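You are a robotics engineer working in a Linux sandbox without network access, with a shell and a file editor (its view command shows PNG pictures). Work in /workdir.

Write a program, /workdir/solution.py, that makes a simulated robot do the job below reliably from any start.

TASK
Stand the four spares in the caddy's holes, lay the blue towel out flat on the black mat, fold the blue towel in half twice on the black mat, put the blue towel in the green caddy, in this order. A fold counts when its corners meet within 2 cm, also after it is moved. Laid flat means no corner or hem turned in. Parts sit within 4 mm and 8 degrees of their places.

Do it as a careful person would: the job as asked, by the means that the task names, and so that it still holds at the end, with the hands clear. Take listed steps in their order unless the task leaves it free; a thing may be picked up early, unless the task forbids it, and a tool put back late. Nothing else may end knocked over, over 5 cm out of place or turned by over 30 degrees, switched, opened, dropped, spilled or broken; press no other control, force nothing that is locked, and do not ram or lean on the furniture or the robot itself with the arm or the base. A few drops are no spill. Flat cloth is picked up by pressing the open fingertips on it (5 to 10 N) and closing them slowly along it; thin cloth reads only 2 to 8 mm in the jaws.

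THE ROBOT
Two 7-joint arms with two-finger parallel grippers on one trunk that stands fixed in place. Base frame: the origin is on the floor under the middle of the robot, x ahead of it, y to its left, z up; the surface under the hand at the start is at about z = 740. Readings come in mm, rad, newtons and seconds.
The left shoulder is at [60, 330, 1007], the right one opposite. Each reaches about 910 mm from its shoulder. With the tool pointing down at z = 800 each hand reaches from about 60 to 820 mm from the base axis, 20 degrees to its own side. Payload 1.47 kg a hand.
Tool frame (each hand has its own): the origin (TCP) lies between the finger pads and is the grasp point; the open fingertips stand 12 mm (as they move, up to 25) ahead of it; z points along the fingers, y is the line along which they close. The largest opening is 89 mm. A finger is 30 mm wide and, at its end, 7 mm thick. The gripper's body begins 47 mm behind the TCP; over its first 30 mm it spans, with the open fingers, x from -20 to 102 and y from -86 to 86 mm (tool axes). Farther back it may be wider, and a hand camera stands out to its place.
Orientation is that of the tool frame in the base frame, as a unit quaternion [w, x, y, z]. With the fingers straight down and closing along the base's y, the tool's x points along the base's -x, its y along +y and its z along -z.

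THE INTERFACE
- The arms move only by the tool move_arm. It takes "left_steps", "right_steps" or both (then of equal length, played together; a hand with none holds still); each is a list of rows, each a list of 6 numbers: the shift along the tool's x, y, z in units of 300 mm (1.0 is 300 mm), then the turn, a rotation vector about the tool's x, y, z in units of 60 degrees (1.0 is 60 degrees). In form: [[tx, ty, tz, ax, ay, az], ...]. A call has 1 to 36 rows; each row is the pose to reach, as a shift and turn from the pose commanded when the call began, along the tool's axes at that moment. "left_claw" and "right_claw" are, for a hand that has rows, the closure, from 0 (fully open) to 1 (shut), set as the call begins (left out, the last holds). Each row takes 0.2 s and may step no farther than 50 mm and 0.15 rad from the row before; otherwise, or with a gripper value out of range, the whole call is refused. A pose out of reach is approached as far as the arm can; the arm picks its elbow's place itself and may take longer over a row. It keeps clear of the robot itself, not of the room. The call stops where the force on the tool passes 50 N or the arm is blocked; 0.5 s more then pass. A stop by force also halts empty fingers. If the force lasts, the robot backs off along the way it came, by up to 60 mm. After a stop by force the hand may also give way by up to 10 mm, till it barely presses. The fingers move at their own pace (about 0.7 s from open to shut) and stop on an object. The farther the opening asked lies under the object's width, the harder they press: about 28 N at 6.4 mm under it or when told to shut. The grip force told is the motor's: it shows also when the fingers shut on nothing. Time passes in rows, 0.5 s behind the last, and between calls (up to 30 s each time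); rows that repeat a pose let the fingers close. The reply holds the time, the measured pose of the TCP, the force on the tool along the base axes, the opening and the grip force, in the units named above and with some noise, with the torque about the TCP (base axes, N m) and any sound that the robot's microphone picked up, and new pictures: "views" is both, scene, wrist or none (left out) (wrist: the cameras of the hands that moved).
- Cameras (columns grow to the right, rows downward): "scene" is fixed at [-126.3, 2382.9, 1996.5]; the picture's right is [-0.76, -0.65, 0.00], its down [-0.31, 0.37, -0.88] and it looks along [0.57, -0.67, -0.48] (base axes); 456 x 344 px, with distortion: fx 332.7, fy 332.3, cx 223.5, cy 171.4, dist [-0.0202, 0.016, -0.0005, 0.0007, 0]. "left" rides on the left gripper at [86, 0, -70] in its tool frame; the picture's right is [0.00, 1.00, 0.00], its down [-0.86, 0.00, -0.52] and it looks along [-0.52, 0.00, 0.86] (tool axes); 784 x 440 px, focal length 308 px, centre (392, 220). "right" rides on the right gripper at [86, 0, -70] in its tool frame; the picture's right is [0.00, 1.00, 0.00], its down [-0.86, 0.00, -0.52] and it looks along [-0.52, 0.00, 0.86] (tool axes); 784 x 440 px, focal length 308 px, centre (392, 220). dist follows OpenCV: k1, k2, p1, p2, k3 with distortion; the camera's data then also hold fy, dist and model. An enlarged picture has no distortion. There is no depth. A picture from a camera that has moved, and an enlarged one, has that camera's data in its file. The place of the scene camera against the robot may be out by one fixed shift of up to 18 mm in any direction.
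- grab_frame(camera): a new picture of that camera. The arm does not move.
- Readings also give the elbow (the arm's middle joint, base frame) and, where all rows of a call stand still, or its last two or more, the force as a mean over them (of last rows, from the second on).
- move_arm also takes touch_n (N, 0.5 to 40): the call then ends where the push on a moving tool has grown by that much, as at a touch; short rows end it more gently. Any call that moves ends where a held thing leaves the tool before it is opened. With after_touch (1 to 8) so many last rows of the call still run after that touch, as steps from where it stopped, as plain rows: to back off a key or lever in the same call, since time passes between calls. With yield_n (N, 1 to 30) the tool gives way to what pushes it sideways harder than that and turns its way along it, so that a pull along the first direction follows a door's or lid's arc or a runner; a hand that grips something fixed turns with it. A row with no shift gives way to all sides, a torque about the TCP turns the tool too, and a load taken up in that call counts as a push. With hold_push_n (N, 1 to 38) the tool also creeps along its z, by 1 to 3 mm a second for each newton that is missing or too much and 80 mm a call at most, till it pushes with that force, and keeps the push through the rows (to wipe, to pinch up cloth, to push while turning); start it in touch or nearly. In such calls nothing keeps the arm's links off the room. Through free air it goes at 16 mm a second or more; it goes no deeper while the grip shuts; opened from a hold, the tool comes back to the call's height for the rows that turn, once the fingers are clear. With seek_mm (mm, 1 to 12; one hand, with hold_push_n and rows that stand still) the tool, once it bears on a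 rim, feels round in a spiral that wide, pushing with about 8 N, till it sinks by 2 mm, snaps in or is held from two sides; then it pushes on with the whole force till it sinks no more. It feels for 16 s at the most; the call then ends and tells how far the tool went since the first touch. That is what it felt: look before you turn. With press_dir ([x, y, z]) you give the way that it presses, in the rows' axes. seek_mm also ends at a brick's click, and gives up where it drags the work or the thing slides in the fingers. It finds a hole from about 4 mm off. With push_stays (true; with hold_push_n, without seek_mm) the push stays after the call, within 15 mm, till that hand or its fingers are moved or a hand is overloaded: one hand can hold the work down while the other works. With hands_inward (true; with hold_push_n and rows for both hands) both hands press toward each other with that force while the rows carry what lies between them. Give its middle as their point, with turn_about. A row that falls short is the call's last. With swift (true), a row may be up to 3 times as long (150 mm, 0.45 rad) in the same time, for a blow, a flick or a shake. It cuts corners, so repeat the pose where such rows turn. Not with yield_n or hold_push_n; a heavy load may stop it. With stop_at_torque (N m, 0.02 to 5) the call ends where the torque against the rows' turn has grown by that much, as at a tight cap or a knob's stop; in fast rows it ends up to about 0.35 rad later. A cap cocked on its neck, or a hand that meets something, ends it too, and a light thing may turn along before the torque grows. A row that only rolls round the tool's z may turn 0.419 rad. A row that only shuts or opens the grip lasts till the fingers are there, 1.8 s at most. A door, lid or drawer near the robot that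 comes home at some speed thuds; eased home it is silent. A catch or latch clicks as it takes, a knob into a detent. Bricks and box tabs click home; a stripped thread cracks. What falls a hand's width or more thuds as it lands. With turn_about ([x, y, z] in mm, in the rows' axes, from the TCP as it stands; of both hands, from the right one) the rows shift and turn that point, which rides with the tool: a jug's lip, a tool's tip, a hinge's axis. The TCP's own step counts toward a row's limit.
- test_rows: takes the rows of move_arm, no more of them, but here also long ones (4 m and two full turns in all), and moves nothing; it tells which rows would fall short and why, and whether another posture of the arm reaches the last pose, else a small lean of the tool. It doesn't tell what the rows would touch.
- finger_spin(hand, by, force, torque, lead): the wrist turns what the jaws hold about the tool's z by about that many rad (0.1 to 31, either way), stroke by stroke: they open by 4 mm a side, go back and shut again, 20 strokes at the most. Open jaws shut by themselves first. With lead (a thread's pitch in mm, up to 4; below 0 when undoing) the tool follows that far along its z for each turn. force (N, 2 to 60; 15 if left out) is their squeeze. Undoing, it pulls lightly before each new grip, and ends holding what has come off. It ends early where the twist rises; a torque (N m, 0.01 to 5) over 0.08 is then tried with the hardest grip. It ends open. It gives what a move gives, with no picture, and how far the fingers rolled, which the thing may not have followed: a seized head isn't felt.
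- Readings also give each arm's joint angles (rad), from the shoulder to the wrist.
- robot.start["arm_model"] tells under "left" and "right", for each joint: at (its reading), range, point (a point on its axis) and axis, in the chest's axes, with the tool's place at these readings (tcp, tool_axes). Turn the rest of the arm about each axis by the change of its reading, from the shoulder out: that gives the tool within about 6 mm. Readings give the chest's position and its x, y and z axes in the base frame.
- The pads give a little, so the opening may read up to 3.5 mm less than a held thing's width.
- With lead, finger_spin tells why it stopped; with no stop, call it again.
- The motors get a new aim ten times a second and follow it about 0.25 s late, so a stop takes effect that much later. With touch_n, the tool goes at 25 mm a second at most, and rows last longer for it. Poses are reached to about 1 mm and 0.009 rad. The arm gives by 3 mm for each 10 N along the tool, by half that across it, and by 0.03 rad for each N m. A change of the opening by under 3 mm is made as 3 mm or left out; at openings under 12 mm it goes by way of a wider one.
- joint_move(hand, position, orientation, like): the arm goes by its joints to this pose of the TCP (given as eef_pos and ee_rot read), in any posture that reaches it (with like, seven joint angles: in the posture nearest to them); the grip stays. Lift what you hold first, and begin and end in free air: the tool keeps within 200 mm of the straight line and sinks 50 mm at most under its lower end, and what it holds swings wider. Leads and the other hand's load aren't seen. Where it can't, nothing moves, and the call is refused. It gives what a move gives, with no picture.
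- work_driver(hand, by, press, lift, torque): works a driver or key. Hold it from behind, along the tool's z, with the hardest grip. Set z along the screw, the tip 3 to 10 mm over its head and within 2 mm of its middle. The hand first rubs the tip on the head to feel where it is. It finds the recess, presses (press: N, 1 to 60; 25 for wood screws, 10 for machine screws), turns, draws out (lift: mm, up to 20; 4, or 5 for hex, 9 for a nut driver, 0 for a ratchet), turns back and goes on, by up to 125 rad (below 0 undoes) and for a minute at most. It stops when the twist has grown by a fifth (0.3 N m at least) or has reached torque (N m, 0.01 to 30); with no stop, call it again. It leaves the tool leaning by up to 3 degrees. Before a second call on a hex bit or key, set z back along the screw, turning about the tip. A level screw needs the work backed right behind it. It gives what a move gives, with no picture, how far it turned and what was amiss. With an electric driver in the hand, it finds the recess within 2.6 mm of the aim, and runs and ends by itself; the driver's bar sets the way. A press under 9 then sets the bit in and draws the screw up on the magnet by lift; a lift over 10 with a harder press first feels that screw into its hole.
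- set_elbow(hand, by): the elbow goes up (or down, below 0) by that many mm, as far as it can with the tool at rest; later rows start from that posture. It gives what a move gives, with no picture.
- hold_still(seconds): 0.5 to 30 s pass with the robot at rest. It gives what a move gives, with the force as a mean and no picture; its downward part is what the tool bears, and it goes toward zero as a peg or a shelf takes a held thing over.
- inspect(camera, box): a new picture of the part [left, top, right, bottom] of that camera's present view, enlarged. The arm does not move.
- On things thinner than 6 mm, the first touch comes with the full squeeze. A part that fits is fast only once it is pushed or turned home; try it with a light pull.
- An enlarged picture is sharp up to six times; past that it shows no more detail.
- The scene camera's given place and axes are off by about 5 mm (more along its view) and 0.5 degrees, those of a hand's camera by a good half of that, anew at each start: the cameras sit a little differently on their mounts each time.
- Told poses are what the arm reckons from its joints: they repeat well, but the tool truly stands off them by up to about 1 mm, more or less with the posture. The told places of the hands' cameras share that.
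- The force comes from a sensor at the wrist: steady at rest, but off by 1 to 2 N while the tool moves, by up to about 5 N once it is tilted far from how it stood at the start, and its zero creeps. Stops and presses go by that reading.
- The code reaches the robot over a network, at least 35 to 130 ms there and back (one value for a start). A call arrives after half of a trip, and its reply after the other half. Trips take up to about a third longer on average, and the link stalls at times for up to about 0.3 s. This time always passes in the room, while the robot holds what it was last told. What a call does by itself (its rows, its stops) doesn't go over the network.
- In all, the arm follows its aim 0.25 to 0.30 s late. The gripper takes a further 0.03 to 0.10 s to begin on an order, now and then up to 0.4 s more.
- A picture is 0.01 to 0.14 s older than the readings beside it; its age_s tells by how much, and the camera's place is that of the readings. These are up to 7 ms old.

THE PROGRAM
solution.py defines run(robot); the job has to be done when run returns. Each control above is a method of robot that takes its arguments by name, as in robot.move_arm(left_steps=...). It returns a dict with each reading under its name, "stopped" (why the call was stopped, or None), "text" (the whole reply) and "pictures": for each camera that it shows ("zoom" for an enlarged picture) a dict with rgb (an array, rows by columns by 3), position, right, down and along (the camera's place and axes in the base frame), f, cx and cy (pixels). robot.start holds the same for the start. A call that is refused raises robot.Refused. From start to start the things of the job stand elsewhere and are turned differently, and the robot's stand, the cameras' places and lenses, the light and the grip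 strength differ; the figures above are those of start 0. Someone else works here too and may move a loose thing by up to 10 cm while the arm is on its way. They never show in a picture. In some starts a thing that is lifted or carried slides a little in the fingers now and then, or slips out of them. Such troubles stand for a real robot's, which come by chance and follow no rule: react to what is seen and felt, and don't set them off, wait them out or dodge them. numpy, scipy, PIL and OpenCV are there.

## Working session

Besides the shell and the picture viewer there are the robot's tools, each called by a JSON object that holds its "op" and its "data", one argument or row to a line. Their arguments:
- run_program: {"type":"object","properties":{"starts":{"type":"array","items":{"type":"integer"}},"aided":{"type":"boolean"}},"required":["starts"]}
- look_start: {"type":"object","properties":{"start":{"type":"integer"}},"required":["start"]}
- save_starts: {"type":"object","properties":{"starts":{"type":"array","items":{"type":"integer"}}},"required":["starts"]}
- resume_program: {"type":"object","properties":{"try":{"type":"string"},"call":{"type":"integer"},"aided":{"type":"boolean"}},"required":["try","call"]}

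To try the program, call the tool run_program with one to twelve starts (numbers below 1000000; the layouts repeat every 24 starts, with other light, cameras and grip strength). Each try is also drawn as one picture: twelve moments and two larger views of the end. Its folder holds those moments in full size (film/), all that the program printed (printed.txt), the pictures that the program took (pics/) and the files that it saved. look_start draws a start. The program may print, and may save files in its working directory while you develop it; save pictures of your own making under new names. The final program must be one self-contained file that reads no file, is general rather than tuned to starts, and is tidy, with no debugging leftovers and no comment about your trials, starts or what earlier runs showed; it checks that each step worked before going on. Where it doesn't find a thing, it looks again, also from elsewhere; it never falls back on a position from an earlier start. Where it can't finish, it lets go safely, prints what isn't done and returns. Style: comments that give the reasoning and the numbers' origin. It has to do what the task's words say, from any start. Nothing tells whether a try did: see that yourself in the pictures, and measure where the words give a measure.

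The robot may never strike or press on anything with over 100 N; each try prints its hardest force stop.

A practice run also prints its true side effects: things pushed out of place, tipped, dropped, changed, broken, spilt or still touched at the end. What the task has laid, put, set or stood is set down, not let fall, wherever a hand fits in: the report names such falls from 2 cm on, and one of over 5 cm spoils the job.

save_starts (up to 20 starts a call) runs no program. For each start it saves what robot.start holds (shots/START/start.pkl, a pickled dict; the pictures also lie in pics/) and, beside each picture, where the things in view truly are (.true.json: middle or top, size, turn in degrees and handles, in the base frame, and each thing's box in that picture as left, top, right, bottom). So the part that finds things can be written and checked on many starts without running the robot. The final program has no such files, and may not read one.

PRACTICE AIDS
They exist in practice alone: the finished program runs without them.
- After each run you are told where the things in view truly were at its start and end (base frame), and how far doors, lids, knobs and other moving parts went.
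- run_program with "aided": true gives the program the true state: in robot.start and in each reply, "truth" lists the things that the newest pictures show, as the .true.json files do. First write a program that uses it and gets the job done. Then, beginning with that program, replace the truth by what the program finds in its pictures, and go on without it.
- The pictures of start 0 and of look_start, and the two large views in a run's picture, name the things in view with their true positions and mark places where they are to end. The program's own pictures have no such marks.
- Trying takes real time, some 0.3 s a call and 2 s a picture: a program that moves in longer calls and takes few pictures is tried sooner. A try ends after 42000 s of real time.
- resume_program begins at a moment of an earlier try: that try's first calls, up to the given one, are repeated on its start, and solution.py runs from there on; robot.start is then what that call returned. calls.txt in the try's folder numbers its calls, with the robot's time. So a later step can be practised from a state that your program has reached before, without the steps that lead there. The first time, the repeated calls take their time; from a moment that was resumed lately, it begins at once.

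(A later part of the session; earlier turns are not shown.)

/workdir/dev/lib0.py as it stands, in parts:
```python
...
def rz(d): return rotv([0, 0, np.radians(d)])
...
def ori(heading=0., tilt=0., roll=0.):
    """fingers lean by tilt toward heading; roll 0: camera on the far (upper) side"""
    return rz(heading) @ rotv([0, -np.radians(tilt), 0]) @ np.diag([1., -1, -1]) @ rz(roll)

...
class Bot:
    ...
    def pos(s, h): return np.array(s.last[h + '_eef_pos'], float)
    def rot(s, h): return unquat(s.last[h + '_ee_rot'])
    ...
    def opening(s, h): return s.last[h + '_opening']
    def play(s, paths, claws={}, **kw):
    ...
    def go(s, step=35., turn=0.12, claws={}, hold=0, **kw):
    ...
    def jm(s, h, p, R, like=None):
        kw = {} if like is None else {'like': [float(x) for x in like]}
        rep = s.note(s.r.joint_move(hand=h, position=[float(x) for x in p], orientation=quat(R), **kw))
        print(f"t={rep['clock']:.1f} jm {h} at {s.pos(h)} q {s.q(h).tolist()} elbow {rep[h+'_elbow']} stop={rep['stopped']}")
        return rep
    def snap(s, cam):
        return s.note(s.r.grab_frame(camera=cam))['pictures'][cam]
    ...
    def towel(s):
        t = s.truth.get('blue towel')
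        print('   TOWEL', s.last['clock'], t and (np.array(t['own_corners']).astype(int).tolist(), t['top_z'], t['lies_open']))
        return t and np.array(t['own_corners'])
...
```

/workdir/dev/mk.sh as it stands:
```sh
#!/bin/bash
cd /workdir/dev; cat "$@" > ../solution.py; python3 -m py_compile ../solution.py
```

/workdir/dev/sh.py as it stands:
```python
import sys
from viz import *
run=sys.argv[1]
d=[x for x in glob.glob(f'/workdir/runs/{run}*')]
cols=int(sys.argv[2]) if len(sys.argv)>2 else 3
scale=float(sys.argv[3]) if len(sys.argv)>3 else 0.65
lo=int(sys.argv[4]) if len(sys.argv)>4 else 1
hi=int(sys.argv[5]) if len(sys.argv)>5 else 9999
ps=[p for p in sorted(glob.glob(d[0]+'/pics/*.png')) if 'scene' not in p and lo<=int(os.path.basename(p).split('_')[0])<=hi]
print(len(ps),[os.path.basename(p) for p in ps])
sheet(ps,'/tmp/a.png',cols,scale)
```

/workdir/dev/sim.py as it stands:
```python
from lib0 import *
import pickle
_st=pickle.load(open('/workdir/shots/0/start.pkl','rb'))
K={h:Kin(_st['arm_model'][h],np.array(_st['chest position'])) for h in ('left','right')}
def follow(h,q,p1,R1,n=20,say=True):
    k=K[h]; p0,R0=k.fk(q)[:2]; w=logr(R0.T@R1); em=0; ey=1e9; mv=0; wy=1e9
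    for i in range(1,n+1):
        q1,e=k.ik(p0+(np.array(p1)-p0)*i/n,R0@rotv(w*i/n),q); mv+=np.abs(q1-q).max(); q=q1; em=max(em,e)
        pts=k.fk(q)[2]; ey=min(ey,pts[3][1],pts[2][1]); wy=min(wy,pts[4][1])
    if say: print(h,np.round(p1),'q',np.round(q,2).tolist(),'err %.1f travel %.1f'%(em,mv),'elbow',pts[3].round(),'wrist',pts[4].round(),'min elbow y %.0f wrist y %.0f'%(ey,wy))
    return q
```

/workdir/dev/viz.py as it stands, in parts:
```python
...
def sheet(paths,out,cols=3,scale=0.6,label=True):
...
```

View /tmp/a.png

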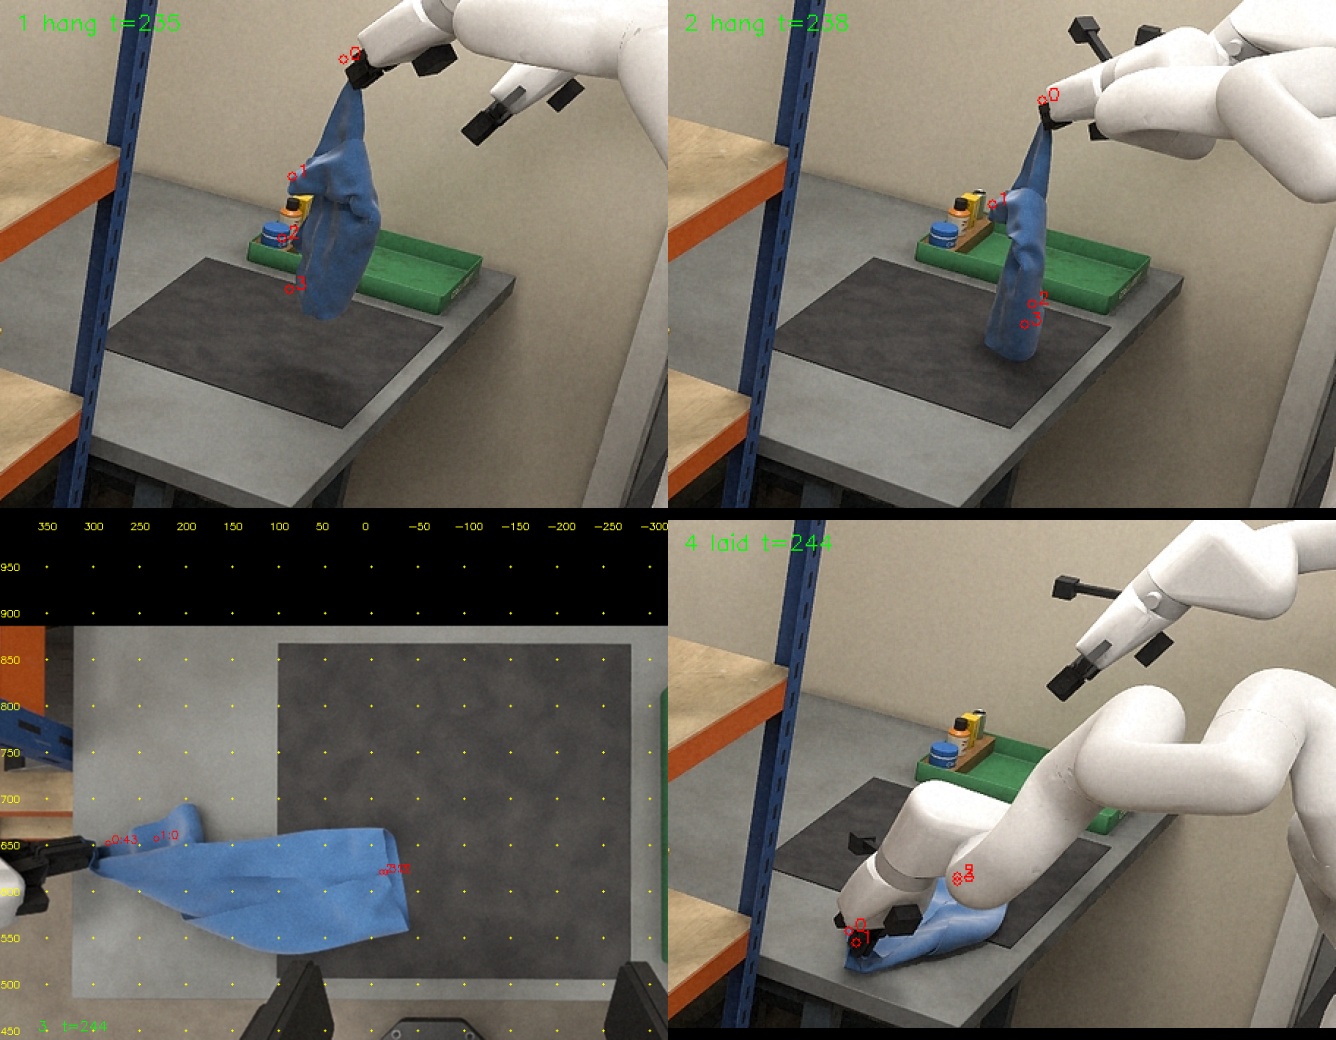

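```bash
cd /workdir; for r in 007 008 009 010 011; do echo == $r; grep -E "TOWEL|grip" runs/${r}_start0/printed.txt | cut -c1-170; done; cat dev/e5.py dev/e6.py dev/e7.py
```

```text
== 007
t=85.4 grip right 0.5833333333333333 open 40.8 f 18.6 F [ 0.9 -0.5  2.2] at [668.6   7.3 804.5] stop=None
t=113.0 grip right 0.48198198198198194 open 46.4 f 0.2 F [ 0.8  0.1 -0.4] at [ 787.2 -339.3  805.3] stop=None
t=126.3 grip left 1 open 0.0 f 22.5 F [-1.6 -0.9  6.2] at [803.7 249.8 770.1] stop=None
   TOWEL 127.5 ([[699, 221, 741], [676, 152, 771], [689, 201, 777], [829, 300, 741]], 795.0, 0.25)
   TOWEL 131.5 ([[699, 221, 741], [676, 152, 771], [689, 201, 777], [829, 300, 741]], 795.0, 0.25)
   TOWEL 134.0 ([[699, 221, 741], [676, 152, 771], [689, 201, 777], [829, 300, 741]], 795.0, 0.25)
   TOWEL 136.6 ([[699, 221, 741], [676, 152, 771], [689, 201, 777], [829, 300, 741]], 795.0, 0.25)
   TOWEL 139.0 ([[699, 221, 741], [676, 152, 771], [689, 201, 777], [829, 300, 741]], 795.0, 0.25)
== 008
t=124.9 grip left 1 open 3.6 f 27.7 F [0.8 0.4 1.6] at [686.7 181.  776. ] stop=None
   TOWEL 129.3 ([[601, 72, 1065], [579, 101, 1156], [588, 115, 1181], [671, 104, 987]], 1191.0, 0.11)
   TOWEL 131.7 ([[586, 93, 1065], [584, 126, 1157], [595, 126, 1183], [670, 75, 985]], 1191.0, 0.12)
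   TOWEL 134.2 ([[588, 113, 1069], [602, 141, 1164], [607, 130, 1189], [651, 62, 980]], 1193.0, 0.12)
   TOWEL 136.6 ([[598, 136, 1074], [623, 140, 1171], [619, 123, 1194], [625, 48, 975]], 1195.0, 0.12)
== 009
   TOWEL 134.3 ([[586, 93, 1065], [584, 126, 1157], [595, 125, 1183], [672, 77, 986]], 1191.0, 0.12)
t=138.1 grip right 1 open 2.3 f 28.2 F [ 0.2 -0.7 -0.1] at [ 664.    65.5 1009. ] stop=None
   TOWEL 138.1 ([[582, 88, 1066], [584, 126, 1157], [595, 126, 1183], [674, 82, 987]], 1191.0, 0.12)
   TOWEL 140.2 ([[553, 97, 1024], [582, 126, 1108], [594, 126, 1133], [649, -18, 1024]], 1141.0, 0.17)
t=141.9 grip left 0 open 88.4 f 0.1 F [ 0.1 -0.4 -0.2] at [ 599.5  110.2 1150.3] stop=None
   TOWEL 141.9 ([[682, -95, 898], [608, -18, 753], [643, 10, 872], [649, -18, 1024]], 1087.0, 0.14)
   TOWEL 148.1 ([[635, -61, 1013], [597, -78, 919], [570, -48, 1032], [636, -89, 1207]], 1274.0, 0.15)
   TOWEL 150.5 ([[630, -78, 1008], [585, -73, 910], [560, -47, 1022], [642, -82, 1211]], 1276.0, 0.15)
   TOWEL 152.9 ([[647, -104, 1009], [579, -103, 909], [552, -80, 1019], [641, -72, 1213]], 1275.0, 0.13)
   TOWEL 155.3 ([[661, -103, 1011], [592, -133, 914], [571, -128, 1021], [635, -66, 1211]], 1273.0, 0.13)
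== 010
   TOWEL 164.1 ([[637, -81, 749], [621, -42, 744], [606, -140, 747], [647, -229, 756]], 826.0, 0.35)
t=165.5 grip right 0.3 open 62.4 f 0.0 F [ 0.2  0.  -0.1] at [ 639.8 -242.2  780.3] stop=None
   TOWEL 169.1 ([[642, -83, 745], [621, -42, 744], [606, -138, 744], [656, -231, 756]], 788.0, 0.38)
== 011
t=178.7 grip left 1.0 open 3.6 f 4.3 F [ 1.7 -0.5  5.8] at [627.2 -56.1 769.7] stop=None
   TOWEL 182.1 ([[618, 118, 965], [630, 97, 1160], [647, 121, 897], [650, 27, 817]], 1187.0, 0.16)
   TOWEL 182.1 ([[618, 118, 965], [630, 97, 1160], [647, 121, 897], [650, 27, 817]], 1187.0, 0.16)
   TOWEL 182.1 ([[616, 115, 965], [630, 98, 1160], [647, 119, 898], [653, 25, 818]], 1188.0, 0.16)
t=186.6 grip left 0.3 open 62.4 f 0.0 F [ 0.3 -0.3 -0.2] at [ 618.6  -64.5 1158. ] stop=None
   TOWEL 192.0 ([[609, -52, 750], [603, -37, 771], [649, -26, 747], [636, -115, 745]], 800.0, 0.18)
def run(robot):
    b=Bot(robot); t0=time.time()
    R=ori(-10,5); p=np.array([688,180,752+tip(44)])
    b.go(left=(p+[0,0,70],R),claws={'left':claw(44),'right':0},right=(None,None),views='wrist')
    b.verbose=True
    b.go(left=(p,R),step=10,views='wrist')
    b.grip('left',1,n=3,views='wrist')
    b.verbose=False
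    b.go(left=[((680,180,1000),ori(-10,15)),((600,110,1200),ori(-20,25))],step=30,hold=3); b.snap('right'); b.towel()
    print('real',time.time()-t0,b.opening('left'))
    for roll in (40,80,120):
        b.go(left=((600,110,1200),ori(-20,25,roll)),hold=3); b.snap('right'); b.towel()
    b.snap('left')
    print('real',time.time()-t0)
def run(robot):
    b=Bot(robot); t0=time.time()
    R=ori(60,70,180); g=np.array([670,75,1005.])-12*R[:,2]
    b.go(right=(g-70*R[:,2],R),claws={'right':claw(60)},views='wrist'); b.towel()
    b.go(right=(g,R),step=20,views='wrist')
    b.grip('right',1,n=2,views='wrist'); b.towel()
    b.go(left=((600,110,1150),None),right=((640,-30,1050),ori(50,60,180)),step=30); b.snap('right');b.towel()
    b.grip('left',0,n=2); b.snap('left'); b.towel()
    b.go(left=((520,250,1150),None),right=((620,-80,1230),ori(20,25,90)),step=30)
    b.jm('left',(520,220,1020),ori(-70,60,180),[0,0,0,2.2,1.5,1.2,0.8]); b.snap('left'); b.towel()
    print('real',time.time()-t0,b.opening('right'))
    for roll in (45,0,-45):
        b.go(right=((620,-80,1230),ori(20,25,roll)),hold=2); b.snap('left'); b.towel()
    b.snap('right')
    print('real',time.time()-t0)
def run(robot):
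    b=Bot(robot); t0=time.time()
    b.jm('left',(520,260,1050),ori(0,31),[0.2,-0.2,0,2.2,-0.3,0.5,0.4])
    R=ori(20,10,-60)
    b.go(right=[((640,60,1120),ori(20,20,-60)),((640,50,1040),R),((640,-240,780),R)],step=25); b.towel()
    b.grip('right',0.3,n=2)
    b.go(right=[((630,-260,860),R),((560,-300,1000),ori(0,31))],left=[(None,None),((610,-30,1030),ori(0,31))],views='wrist'); b.towel()
    print('real',time.time()-t0)
```

```bash
cd /workdir/dev; python3 -c "
from viz import *
ps=sorted(glob.glob('../runs/011_start0/pics/*left.png'))+sorted(glob.glob('../runs/010_start0/pics/*.png'))
ps=[p for p in ps if 'scene' not in p]
print(ps); sheet(ps,'/tmp/a.png',3,0.68)"
```

```text
['../runs/011_start0/pics/110_left.png', '../runs/011_start0/pics/111_left.png', '../runs/011_start0/pics/114_left.png', '../runs/011_start0/pics/117_left.png', '../runs/011_start0/pics/121_left.png', '../runs/010_start0/pics/104_right.png', '../runs/010_start0/pics/109_left.png', '../runs/010_start0/pics/109_right.png']
```

View /tmp/a.png

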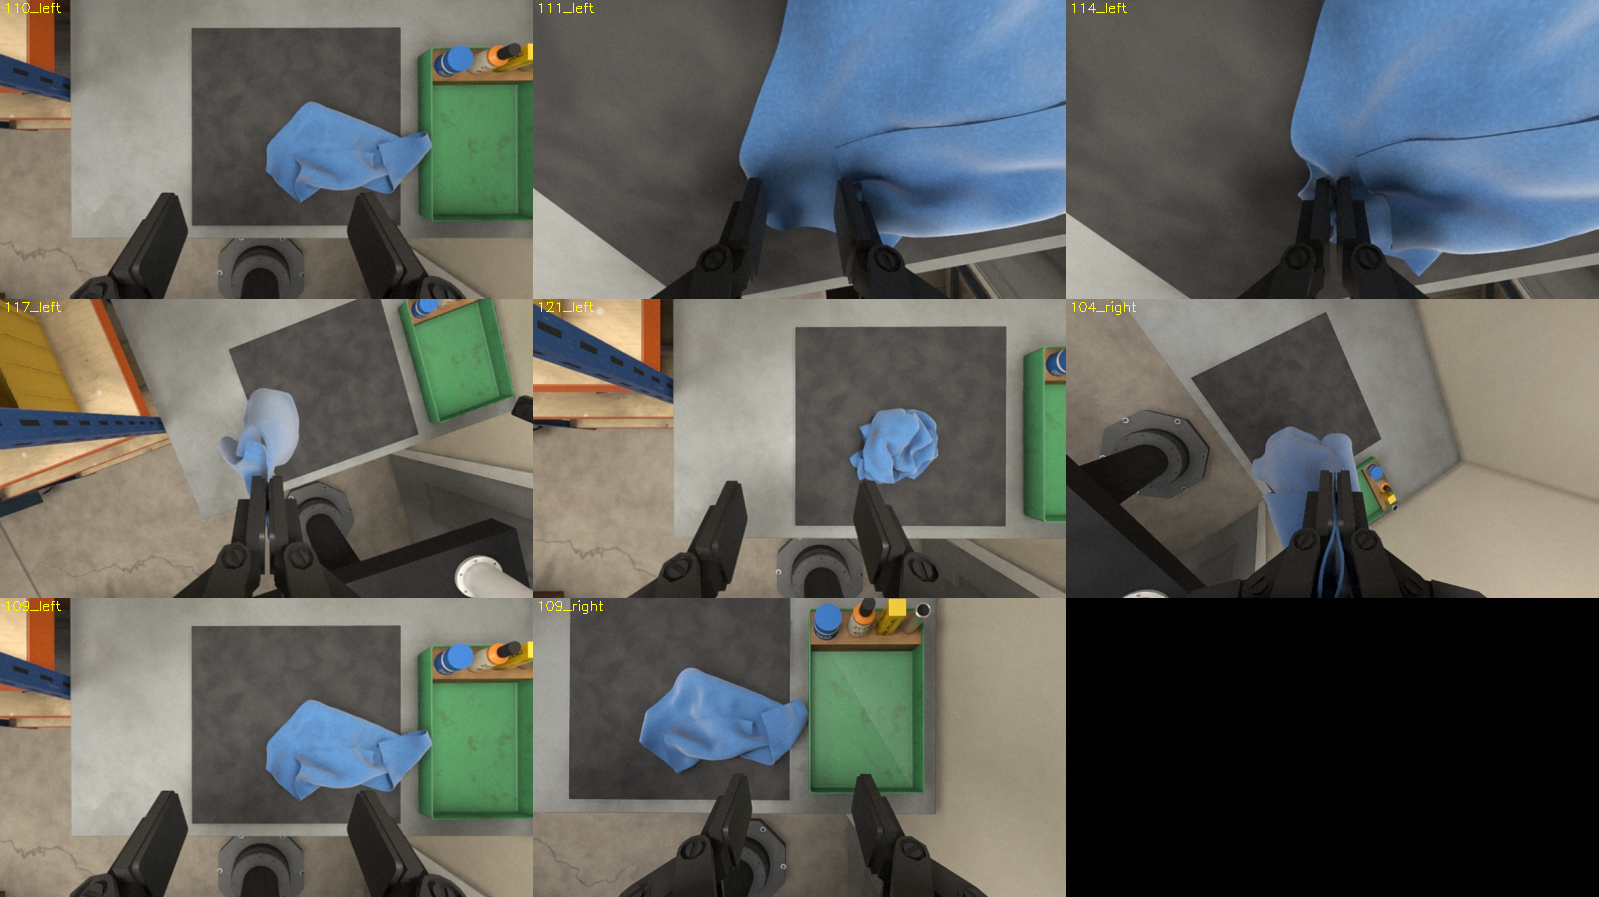

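```bash
cd /workdir/dev; tail -13 ../runs/015_start0/calls.txt; cat > e13.py <<'EOF'
def run(robot):
    b=Bot(robot); t0=time.time()
    b.go(left=((620,60,1220),ori(-20,35)),hold=1)
    b.jm('right',(560,-130,1030),ori(68,60,180),[0,0,0,2.2,-1.5,1.2,-0.5])
    for roll in (0,60,120):
        b.go(left=((620,60,1220),ori(-20,35,roll)),hold=3); b.snap('right'); b.towel()
    print('real',time.time()-t0)
    p=b.pos('left'); R=b.rot('left')
    b.play({'left':[(p+[0,0,dz],R) for dz in (-100,-100,0,0,-100,-100,0,0,-100,-100,0,0,0,0,0)]},swift=True); b.snap('right'); b.towel()
    b.play({'left':[(p+[0,dy,0],R) for dy in (100,100,0,0,100,100,0,0,100,100,0,0,0,0,0,0,0,0)]},swift=True); b.snap('right'); b.towel()
    print('real',time.time()-t0)
EOF
./mk.sh lib0.py lib1.py e13.py; grep jm ../runs/007_start0/printed.txt; cat e4.py | head -12
```

```text
103 215.8 s move_arm
104 218.4 s move_arm
105 220.7 s move_arm
106 223.6 s move_arm
107 225.1 s move_arm
108 230.9 s move_arm
109 235.1 s move_arm
110 235.1 s inspect
111 237.5 s move_arm
112 237.7 s inspect
113 241.7 s move_arm
114 243.6 s move_arm
115 243.7 s inspect
t=118.2 jm right at [ 540.1 -179.9 1020.3] q [-0.222, -0.052, 0.159, 2.22, 1.22, 1.136, 1.105] elbow [96.9, -330.0, 1302.1] stop=None
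def pot(b):
    w,zc=40,791
    c=np.array([674,10,zc],float); R=ori(20,25); p=c-14*R[:,2]
    b.go(right=(p+[0,0,70],R),claws={'right':claw(w+20)})
    b.go(right=(p,R),step=20,hold=1)
    b.grip('right',claw(w-3),n=2)
    off=b.rot('right').T@(c-b.pos('right')); off[1]=0
    R2=ori(0,25); c2=np.array([795,-341,zc+29+6.]); p2=c2-R2@off
    b.go(right=[(p+[0,0,70],R),(p2+[0,0,30],R2),(p2,R2)])
    b.go(right=(p2,R2),hold=1)
    r=b.go(right=(p2-[0,0,33],R2),step=4,touch_n=3)
    if r['stopped'] and b.pos('right')[2]>p2[2]-25:
```

```bash
cd /workdir/dev; sed -i 's/\[0,0,0,2.2,-1.5,1.2,-0.5\]/[-0.2,0,0.2,2.2,1.2,1.1,1.1]/' e13.py; ./mk.sh lib0.py lib1.py e13.py
```

```text
(no output)
```

{"op": "resume_program", "data": {
  "try": "015_start0",
  "call": 110,
  "aided": true
}}

```text
start 0: the program ran to its end; ended at 254 s after 12 calls; force stops 0; side effects: shop towel is still touched; picture: runs/016_start0/film.png
truly, at the start (base frame, mm): grease pot middle [671.0, -43.0, 770.0], turned -97.0 degrees; oil phial middle [623.0, -106.0, 785.0], turned -69.0 degrees; plug carton middle [727.0, -104.0, 780.0], turned -80.0 degrees; tube spanner middle [583.0, -192.0, 778.0], turned -89.0 degrees; blue towel middle [727.0, 218.0, 759.0], its own corners [[699.0, 221.0, 741.0], [672.0, 152.0, 765.0], [665.0, 182.0, 772.0], [830.0, 277.0, 741.0]], 23% lying open; black mat top [690.0, -85.0, 743.0], turned -90.0 degrees; green caddy top [648.0, -405.0, 744.0], turned -90.0 degrees; green caddy middle [675.0, -405.0, 757.0], turned -90.0 degrees
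truly, at the end (base frame, mm): grease pot middle [793.0, -340.0, 771.0], turned -102.0 degrees; oil phial middle [793.0, -391.0, 786.0], turned -77.0 degrees; plug carton middle [794.0, -434.0, 781.0], turned -90.0 degrees; blue towel middle [649.0, 43.0, 1007.0], its own corners [[617.0, 45.0, 1202.0], [639.0, 3.0, 1015.0], [598.0, 11.0, 814.0], [660.0, 9.0, 891.0]], 10% lying open; black mat top [690.0, -85.0, 743.0], turned -90.0 degrees; green caddy top [647.0, -406.0, 744.0], turned -90.0 degrees; green caddy middle [674.0, -405.0, 757.0], turned -90.0 degrees
t=238.7 jm right at [ 560.3 -130.2 1030.1] q [-0.223, -0.065, 0.326, 2.22, 1.347, 0.923, 1.203] elbow [93.2, -320.1, 1303.0] stop=None
   TOWEL 240.1 ([[645, 51, 1218], [675, 64, 1047], [690, 38, 944], [669, 34, 871]], 1218.0, 0.11)
   TOWEL 243.1 ([[630, 40, 1212], [685, 55, 1055], [685, 20, 949], [664, 28, 877]], 1212.0, 0.11)
   TOWEL 246.2 ([[617, 45, 1202], [690, 31, 1066], [677, -4, 957], [663, 14, 888]], 1208.0, 0.11)
real 37.27599263191223
   TOWEL 249.8 ([[617, 45, 1202], [719, 77, 1051], [590, 41, 836], [630, 55, 888]], 1207.0, 0.11)
   TOWEL 254.0 ([[617, 45, 1202], [638, 3, 1015], [601, 5, 815], [659, 7, 892]], 1208.0, 0.09)
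real 65.67006802558899
```

```bash
cd /workdir/dev; python3 sh.py 016 2 1.0
```

```text
6 ['151_zoom.png', '155_right.png', '158_right.png', '160_right.png', '162_right.png', '164_right.png']
```

View /tmp/a.png

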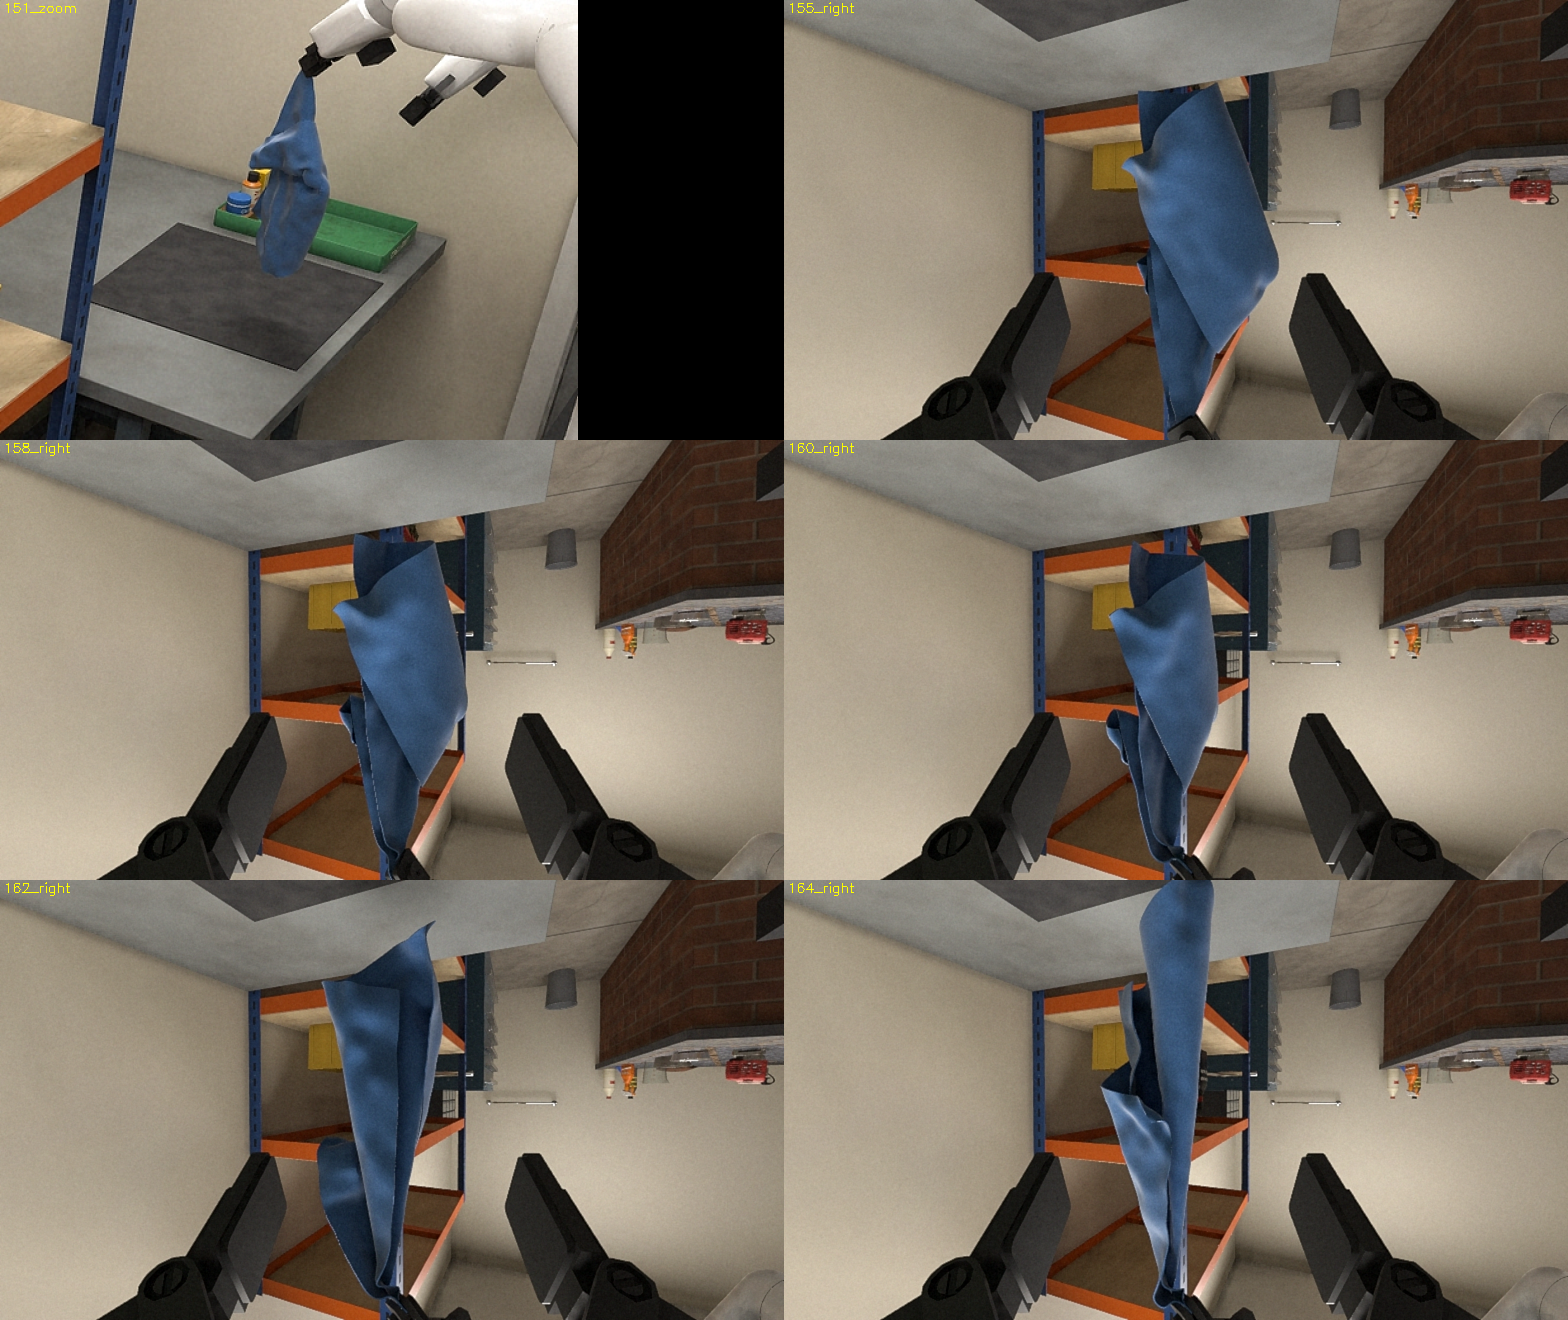

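```bash
cd /workdir/dev; tail -3 ../runs/016_start0/calls.txt; cat > e14.py <<'EOF'
def run(robot):
    b=Bot(robot); t0=time.time()
    b.go(left=((610,80,1290),ori(-20,40,60)),hold=1)
    p=b.pos('left'); R=b.rot('left')
    for seq in ([-70,0]*6,[-140,0]*5,[-140,-140,0,0]*3):
        r=b.play({'left':[(p+[0,0,dz],R) for dz in seq+[0,0]]},swift=True); b.snap('right'); b.towel(); print(r['stopped'],b.opening('left'))
        print('real',time.time()-t0)
    for roll in (0,-60):
        b.go(left=((610,60,1240),ori(-20,40,roll)),hold=1); b.snap('right'); b.towel()
EOF
./mk.sh lib0.py lib1.py e14.py
```

```text
120 249.9 s grab_frame
121 254.0 s move_arm
122 254.1 s grab_frame
```

{"op": "resume_program", "data": {
  "try": "016_start0",
  "call": 122,
  "aided": true
}}

```text
start 0: the program ran to its end; ended at 273 s after 11 calls; force stops 0; side effects: shop towel is still touched; picture: runs/017_start0/film.png
truly, at the start (base frame, mm): grease pot middle [671.0, -43.0, 770.0], turned -97.0 degrees; oil phial middle [623.0, -106.0, 785.0], turned -69.0 degrees; plug carton middle [727.0, -104.0, 780.0], turned -80.0 degrees; tube spanner middle [583.0, -192.0, 778.0], turned -89.0 degrees; blue towel middle [727.0, 218.0, 759.0], its own corners [[699.0, 221.0, 741.0], [672.0, 152.0, 765.0], [665.0, 182.0, 772.0], [830.0, 277.0, 741.0]], 23% lying open; black mat top [690.0, -85.0, 743.0], turned -90.0 degrees; green caddy top [648.0, -405.0, 744.0], turned -90.0 degrees; green caddy middle [675.0, -405.0, 757.0], turned -90.0 degrees
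truly, at the end (base frame, mm): grease pot middle [793.0, -340.0, 771.0], turned -102.0 degrees; oil phial middle [793.0, -391.0, 786.0], turned -77.0 degrees; plug carton middle [794.0, -434.0, 781.0], turned -90.0 degrees; tube spanner middle [794.0, -473.0, 779.0], turned -108.0 degrees; blue towel middle [612.0, 39.0, 1013.0], its own corners [[631.0, 67.0, 1233.0], [653.0, 60.0, 1013.0], [633.0, -8.0, 821.0], [635.0, 46.0, 894.0]], 11% lying open; black mat top [690.0, -85.0, 743.0], turned -90.0 degrees; green caddy top [647.0, -406.0, 744.0], turned -90.0 degrees; green caddy middle [674.0, -405.0, 757.0], turned -90.0 degrees
   TOWEL 260.2 ([[621, 60, 1284], [645, 46, 1068], [585, 59, 870], [639, 72, 946]], 1284.0, 0.1)
None 2.3
real 16.7089102268219
   TOWEL 264.0 ([[622, 60, 1283], [643, 43, 1068], [585, 48, 870], [642, 65, 946]], 1283.0, 0.1)
None 2.3
real 27.599275588989258
   TOWEL 267.8 ([[621, 59, 1283], [638, 48, 1066], [589, 60, 871], [635, 74, 944]], 1283.0, 0.1)
None 2.3
real 40.536290407180786
   TOWEL 270.4 ([[633, 52, 1238], [658, 31, 1011], [584, 12, 816], [630, 37, 891]], 1238.0, 0.1)
   TOWEL 273.1 ([[631, 67, 1233], [653, 60, 1013], [634, -7, 821], [635, 46, 894]], 1233.0, 0.11)
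```

```bash
cd /workdir/dev; python3 sh.py 017 2 1.0
```

```text
6 ['166_right.png', '169_right.png', '172_right.png', '174_right.png', '176_right.png', '178_right.png']
```

View /tmp/a.png

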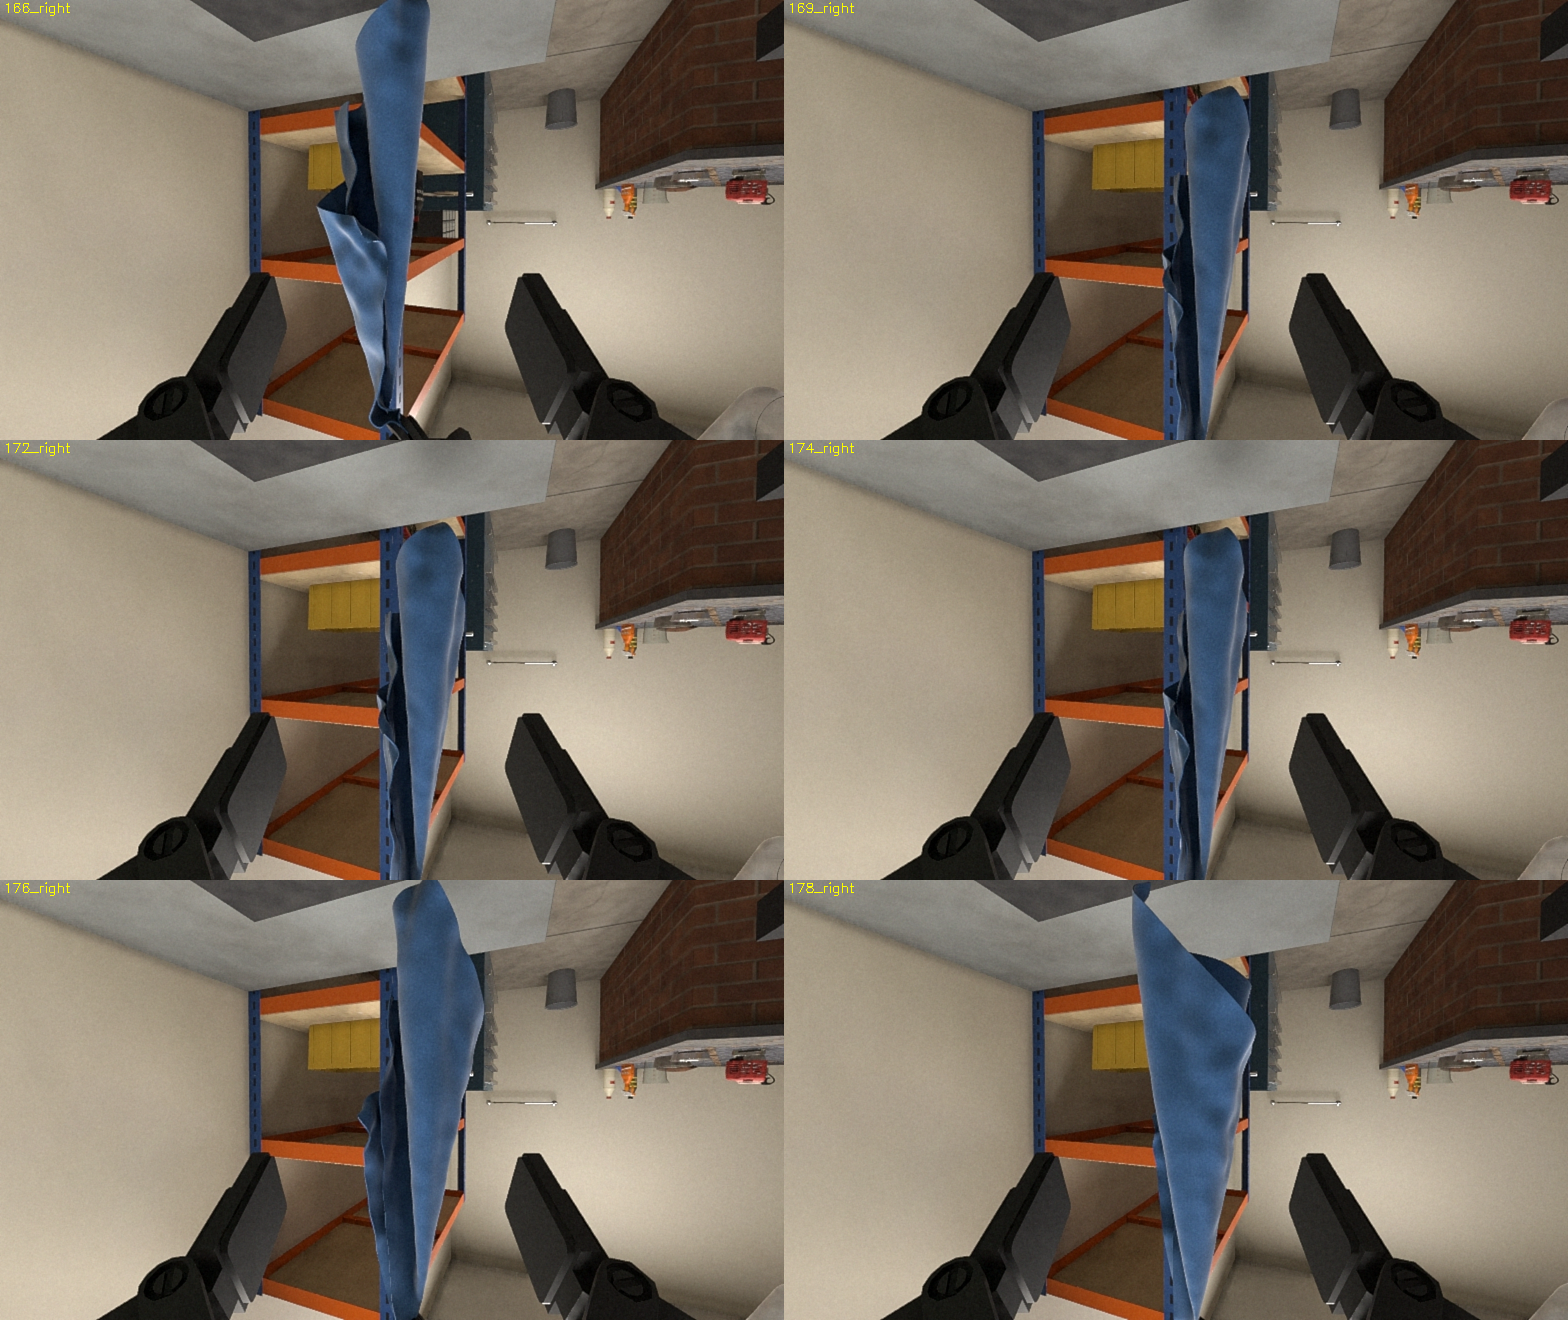

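```bash
cd /workdir/dev; cat > k6.py <<'EOF'
from sim import *
def cam2tcp(c,R): return np.array(c,float)-R@np.array([86,0,-70.])
for h,s,H in (('right',-1,np.array([680,-40.])),('left',1,np.array([680,20.]))):
    q=np.array([0.0,-0.2,0.2,2.2,-0.2,0.5,0.4]) if h=='right' else np.array([0.1,-0.2,0.2,2.2,-0.1,0.5,0.3])
    q=follow(h,q,(520,s*250,1050),ori(0,31))
    th=-s*22; d=rz(th)[:2,0]
    R=ori(th,85); q=follow(h,q,cam2tcp([*(H-280*d),1200],R),R)
    q=follow(h,q,cam2tcp([*(H-220*d),1020],R),R)
    R=ori(th,95); q=follow(h,q,[*(H-80*d),980],R)
    q=follow(h,q,[*(H+30*d),990],R)
    q1=follow(h,q,[660,s*130,1200],ori(th,70))
    q1=follow(h,q1,[680,-s*30,1380],ori(-s*30,75))
    q1=follow(h,q1,[660,s*190,1200],ori(-s*30,60))
    q1=follow(h,q1,[740,s*190+30,1020],ori(-s*40,30))
    q1=follow(h,q1,[520,s*190+30,785],ori(-s*40,20))
    print()
EOF
python3 k6.py
```

```text
right [ 520 -250 1050] q [0.06, -0.41, 0.13, 2.41, -0.09, 0.61, 0.25] err 0.0 travel 0.2 elbow [  -9. -328. 1297.] wrist [ 330. -269. 1224.] min elbow y -337 wrist y -269
right [ 478. -122. 1108.] q [-0.12, -0.35, 0.6, 2.87, 0.06, -0.9, 0.16] err 0.0 travel 1.5 elbow [   3. -294. 1297.] wrist [ 249. -228. 1055.] min elbow y -349 wrist y -268
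right [534. -99. 928.] q [-0.03, 0.71, 0.58, 2.56, 0.08, -1.55, -0.36] err 0.0 travel 1.1 elbow [ 284. -307. 1202.] wrist [ 290. -169.  879.] min elbow y -342 wrist y -224
right [606. -70. 980.] q [0.01, 0.77, 0.56, 2.27, 0.01, -1.48, -0.38] err 0.0 travel 0.3 elbow [ 295. -300. 1187.] wrist [ 373. -134.  888.] min elbow y -335 wrist y -167
right [708. -29. 990.] q [0.08, 0.92, 0.53, 1.83, 0.0, -1.21, -0.42] err 0.1 travel 0.4 elbow [ 318. -282. 1148.] wrist [474. -90. 899.] min elbow y -328 wrist y -131
right [ 660 -130 1200] q [-1.37, 0.28, 1.66, 1.95, -1.28, 0.01, 0.99] err 0.2 travel 2.6 elbow [ 126. -394. 1290.] wrist [ 456. -281. 1245.] min elbow y -409 wrist y -282
right [ 680   30 1380] q [-0.38, 0.55, 1.34, 1.21, -1.11, 0.54, 0.58] err 0.0 travel 1.0 elbow [ 230. -342. 1251.] wrist [ 480. -134. 1383.] min elbow y -423 wrist y -274
right [ 660 -190 1200] q [-1.35, 0.77, 1.85, 1.93, -1.01, 0.48, 0.32] err 0.0 travel 1.0 elbow [ 152. -509. 1227.] wrist [ 456. -336. 1261.] min elbow y -530 wrist y -336
right [ 740 -160 1020] q [-0.67, 0.94, 1.38, 1.42, -0.9, 0.98, -0.05] err 0.0 travel 0.7 elbow [ 282. -441. 1171.] wrist [ 593. -279. 1196.] min elbow y -530 wrist y -334
right [ 520 -160  785] q [-0.95, 0.78, 1.18, 2.32, -1.32, 0.5, 0.5] err 0.0 travel 0.9 elbow [ 228. -481. 1201.] wrist [ 431. -283.  994.] min elbow y -510 wrist y -283

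left [ 520  250 1050] q [0.07, -0.41, 0.13, 2.41, -0.09, 0.61, 0.25] err 0.0 travel 0.2 elbow [  -9.  328. 1297.] wrist [ 330.  269. 1224.] min elbow y 321 wrist y 225
left [ 478.  102. 1108.] q [-0.27, -0.38, 0.81, 2.84, 0.11, -0.89, 0.21] err 0.0 travel 1.5 elbow [  -2.  273. 1293.] wrist [ 250.  211. 1056.] min elbow y 273 wrist y 211
left [534.  79. 928.] q [-0.11, 0.8, 0.75, 2.52, 0.11, -1.56, -0.51] err 0.0 travel 1.2 elbow [ 299.  321. 1184.] wrist [287. 139. 884.] min elbow y 273 wrist y 139
left [606.  50. 980.] q [-0.07, 0.85, 0.72, 2.23, 0.02, -1.48, -0.53] err 0.0 travel 0.3 elbow [ 308.  311. 1170.] wrist [369. 105. 893.] min elbow y 311 wrist y 105
left [708.   9. 990.] q [0.03, 1.0, 0.68, 1.79, 0.01, -1.2, -0.57] err 0.1 travel 0.4 elbow [ 327.  288. 1132.] wrist [470.  61. 905.] min elbow y 288 wrist y 61
left [ 660  130 1200] q [-1.47, 0.19, 1.72, 2.0, -1.0, -0.07, 0.78] err 0.2 travel 2.1 elbow [ 116.  371. 1297.] wrist [ 448.  273. 1234.] min elbow y 294 wrist y 68
left [ 680  -30 1380] q [-0.34, 0.47, 1.21, 1.23, -0.96, 0.47, 0.53] err 0.0 travel 1.1 elbow [ 217.  333. 1260.] wrist [ 478.  131. 1381.] min elbow y 333 wrist y 131
left [ 660  190 1200] q [-1.4, 0.67, 1.84, 1.95, -0.84, 0.39, 0.22] err 0.0 travel 1.1 elbow [ 139.  490. 1245.] wrist [ 451.  330. 1259.] min elbow y 342 wrist y 141
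left [ 740  220 1020] q [-0.79, 0.89, 1.34, 1.46, -0.77, 0.95, -0.18] err 0.0 travel 0.6 elbow [ 262.  461. 1183.] wrist [ 587.  330. 1196.] min elbow y 461 wrist y 330
left [520 220 785] q [-1.08, 0.68, 1.14, 2.39, -1.17, 0.38, 0.28] err 0.0 travel 1.0 elbow [ 197.  485. 1222.] wrist [416. 334. 992.] min elbow y 468 wrist y 331
```

```bash
cd /workdir/dev; cat >> lib0.py <<'EOF'

SIDE={'left':1,'right':-1}
def bearing(h,p): return np.degrees(np.arctan2(p[1]-330*SIDE[h],p[0]-60))
def rad(h,p,tilt,roll=0): return np.array(p,float),ori(bearing(h,p),tilt,roll)
EOF
cat > k6.py <<'EOF'
from sim import *
def cam2tcp(c,R): return np.array(c,float)-R@np.array([86,0,-70.])
for h,s,H in (('right',-1,np.array([680,-40.])),):
    q=np.array([0.0,-0.2,0.2,2.2,-0.2,0.5,0.4]) if h=='right' else np.array([0.1,-0.2,0.2,2.2,-0.1,0.5,0.3])
    q=follow(h,q,*rad(h,(520,s*250,1050),31))
    th=bearing(h,H); d=rz(th)[:2,0]
    R=ori(th,85); q=follow(h,q,cam2tcp([*(H-280*d),1200],R),R)
    q=follow(h,q,cam2tcp([*(H-220*d),1020],R),R)
    R=ori(th,95); q=follow(h,q,[*(H-80*d),980],R)
    q=follow(h,q,[*(H+30*d),990],R)
    q1=follow(h,q,*rad(h,[660,s*130,1200],70))
    q1=follow(h,q1,*rad(h,[680,-s*30,1380],75))
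    q1=follow(h,q1,*rad(h,[660,s*190,1200],60))
    q1=follow(h,q1,*rad(h,[740,s*190+30,1020],30))
    q2=follow(h,q1,*rad(h,[740,s*190+30,1020],30,s*60))
    q2=follow(h,q2,*rad(h,[520,s*190+30,785],15,s*60))
    q1=follow(h,q1,*rad(h,[520,s*190+30,785],15))
    print()
EOF
python3 k6.py
```

```text
right [ 520. -250. 1050.] q [0.14, -0.41, 0.03, 2.42, 0.02, 0.59, -0.02] err 0.0 travel 0.4 elbow [  -8. -338. 1297.] wrist [ 330. -282. 1222.] min elbow y -346 wrist y -282
right [ 483. -132. 1108.] q [0.57, -0.29, -0.11, 2.87, 0.04, -0.92, -0.05] err 0.0 travel 1.5 elbow [  34. -354. 1303.] wrist [ 252. -236. 1054.] min elbow y -395 wrist y -280
right [ 537. -107.  928.] q [0.55, 0.61, -0.12, 2.58, 0.01, -1.52, 0.07] err 0.0 travel 0.9 elbow [ 242. -226. 1218.] wrist [ 311. -219.  874.] min elbow y -369 wrist y -235
right [608. -74. 980.] q [0.54, 0.67, -0.12, 2.28, 0.02, -1.46, 0.07] err 0.0 travel 0.3 elbow [ 255. -220. 1203.] wrist [ 393. -180.  883.] min elbow y -243 wrist y -217
right [707. -27. 990.] q [0.52, 0.84, -0.12, 1.84, 0.02, -1.19, 0.08] err 0.1 travel 0.4 elbow [ 282. -209. 1164.] wrist [ 493. -134.  893.] min elbow y -235 wrist y -178
right [ 660. -130. 1200.] q [0.32, -0.06, 0.01, 2.11, 0.04, -0.13, -0.04] err 0.2 travel 1.2 elbow [  93. -319. 1303.] wrist [ 415. -209. 1213.] min elbow y -336 wrist y -209
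right [ 680.   30. 1380.] q [0.4, 0.24, 0.14, 1.29, -0.09, 0.3, 0.06] err 0.2 travel 0.8 elbow [ 167. -276. 1280.] wrist [ 459. -103. 1371.] min elbow y -335 wrist y -205
right [ 660. -190. 1200.] q [0.23, -0.12, -0.0, 2.05, -0.0, 0.17, 0.0] err 0.2 travel 0.8 elbow [  76. -327. 1304.] wrist [ 415. -247. 1258.] min elbow y -338 wrist y -247
right [ 740. -160. 1020.] q [0.24, 0.41, 0.01, 1.55, -0.0, 0.66, 0.0] err 0.2 travel 0.5 elbow [ 221. -290. 1255.] wrist [ 556. -206. 1196.] min elbow y -337 wrist y -246
right [ 740. -160. 1020.] q [0.09, 0.42, 0.19, 1.55, -0.12, 0.66, -0.97] err 0.0 travel 1.0 elbow [ 225. -305. 1254.] wrist [ 558. -211. 1196.] min elbow y -319 wrist y -211
right [ 520. -160.  785.] q [0.15, 0.28, 0.18, 2.4, -0.2, 0.21, -0.9] err 0.0 travel 0.8 elbow [ 188. -302. 1274.] wrist [ 396. -218. 1004.] min elbow y -323 wrist y -218
right [ 520. -160.  785.] q [0.31, 0.28, 0.04, 2.4, -0.04, 0.2, 0.03] err 0.0 travel 0.9 elbow [ 183. -288. 1275.] wrist [ 392. -210. 1004.] min elbow y -311 wrist y -210
```

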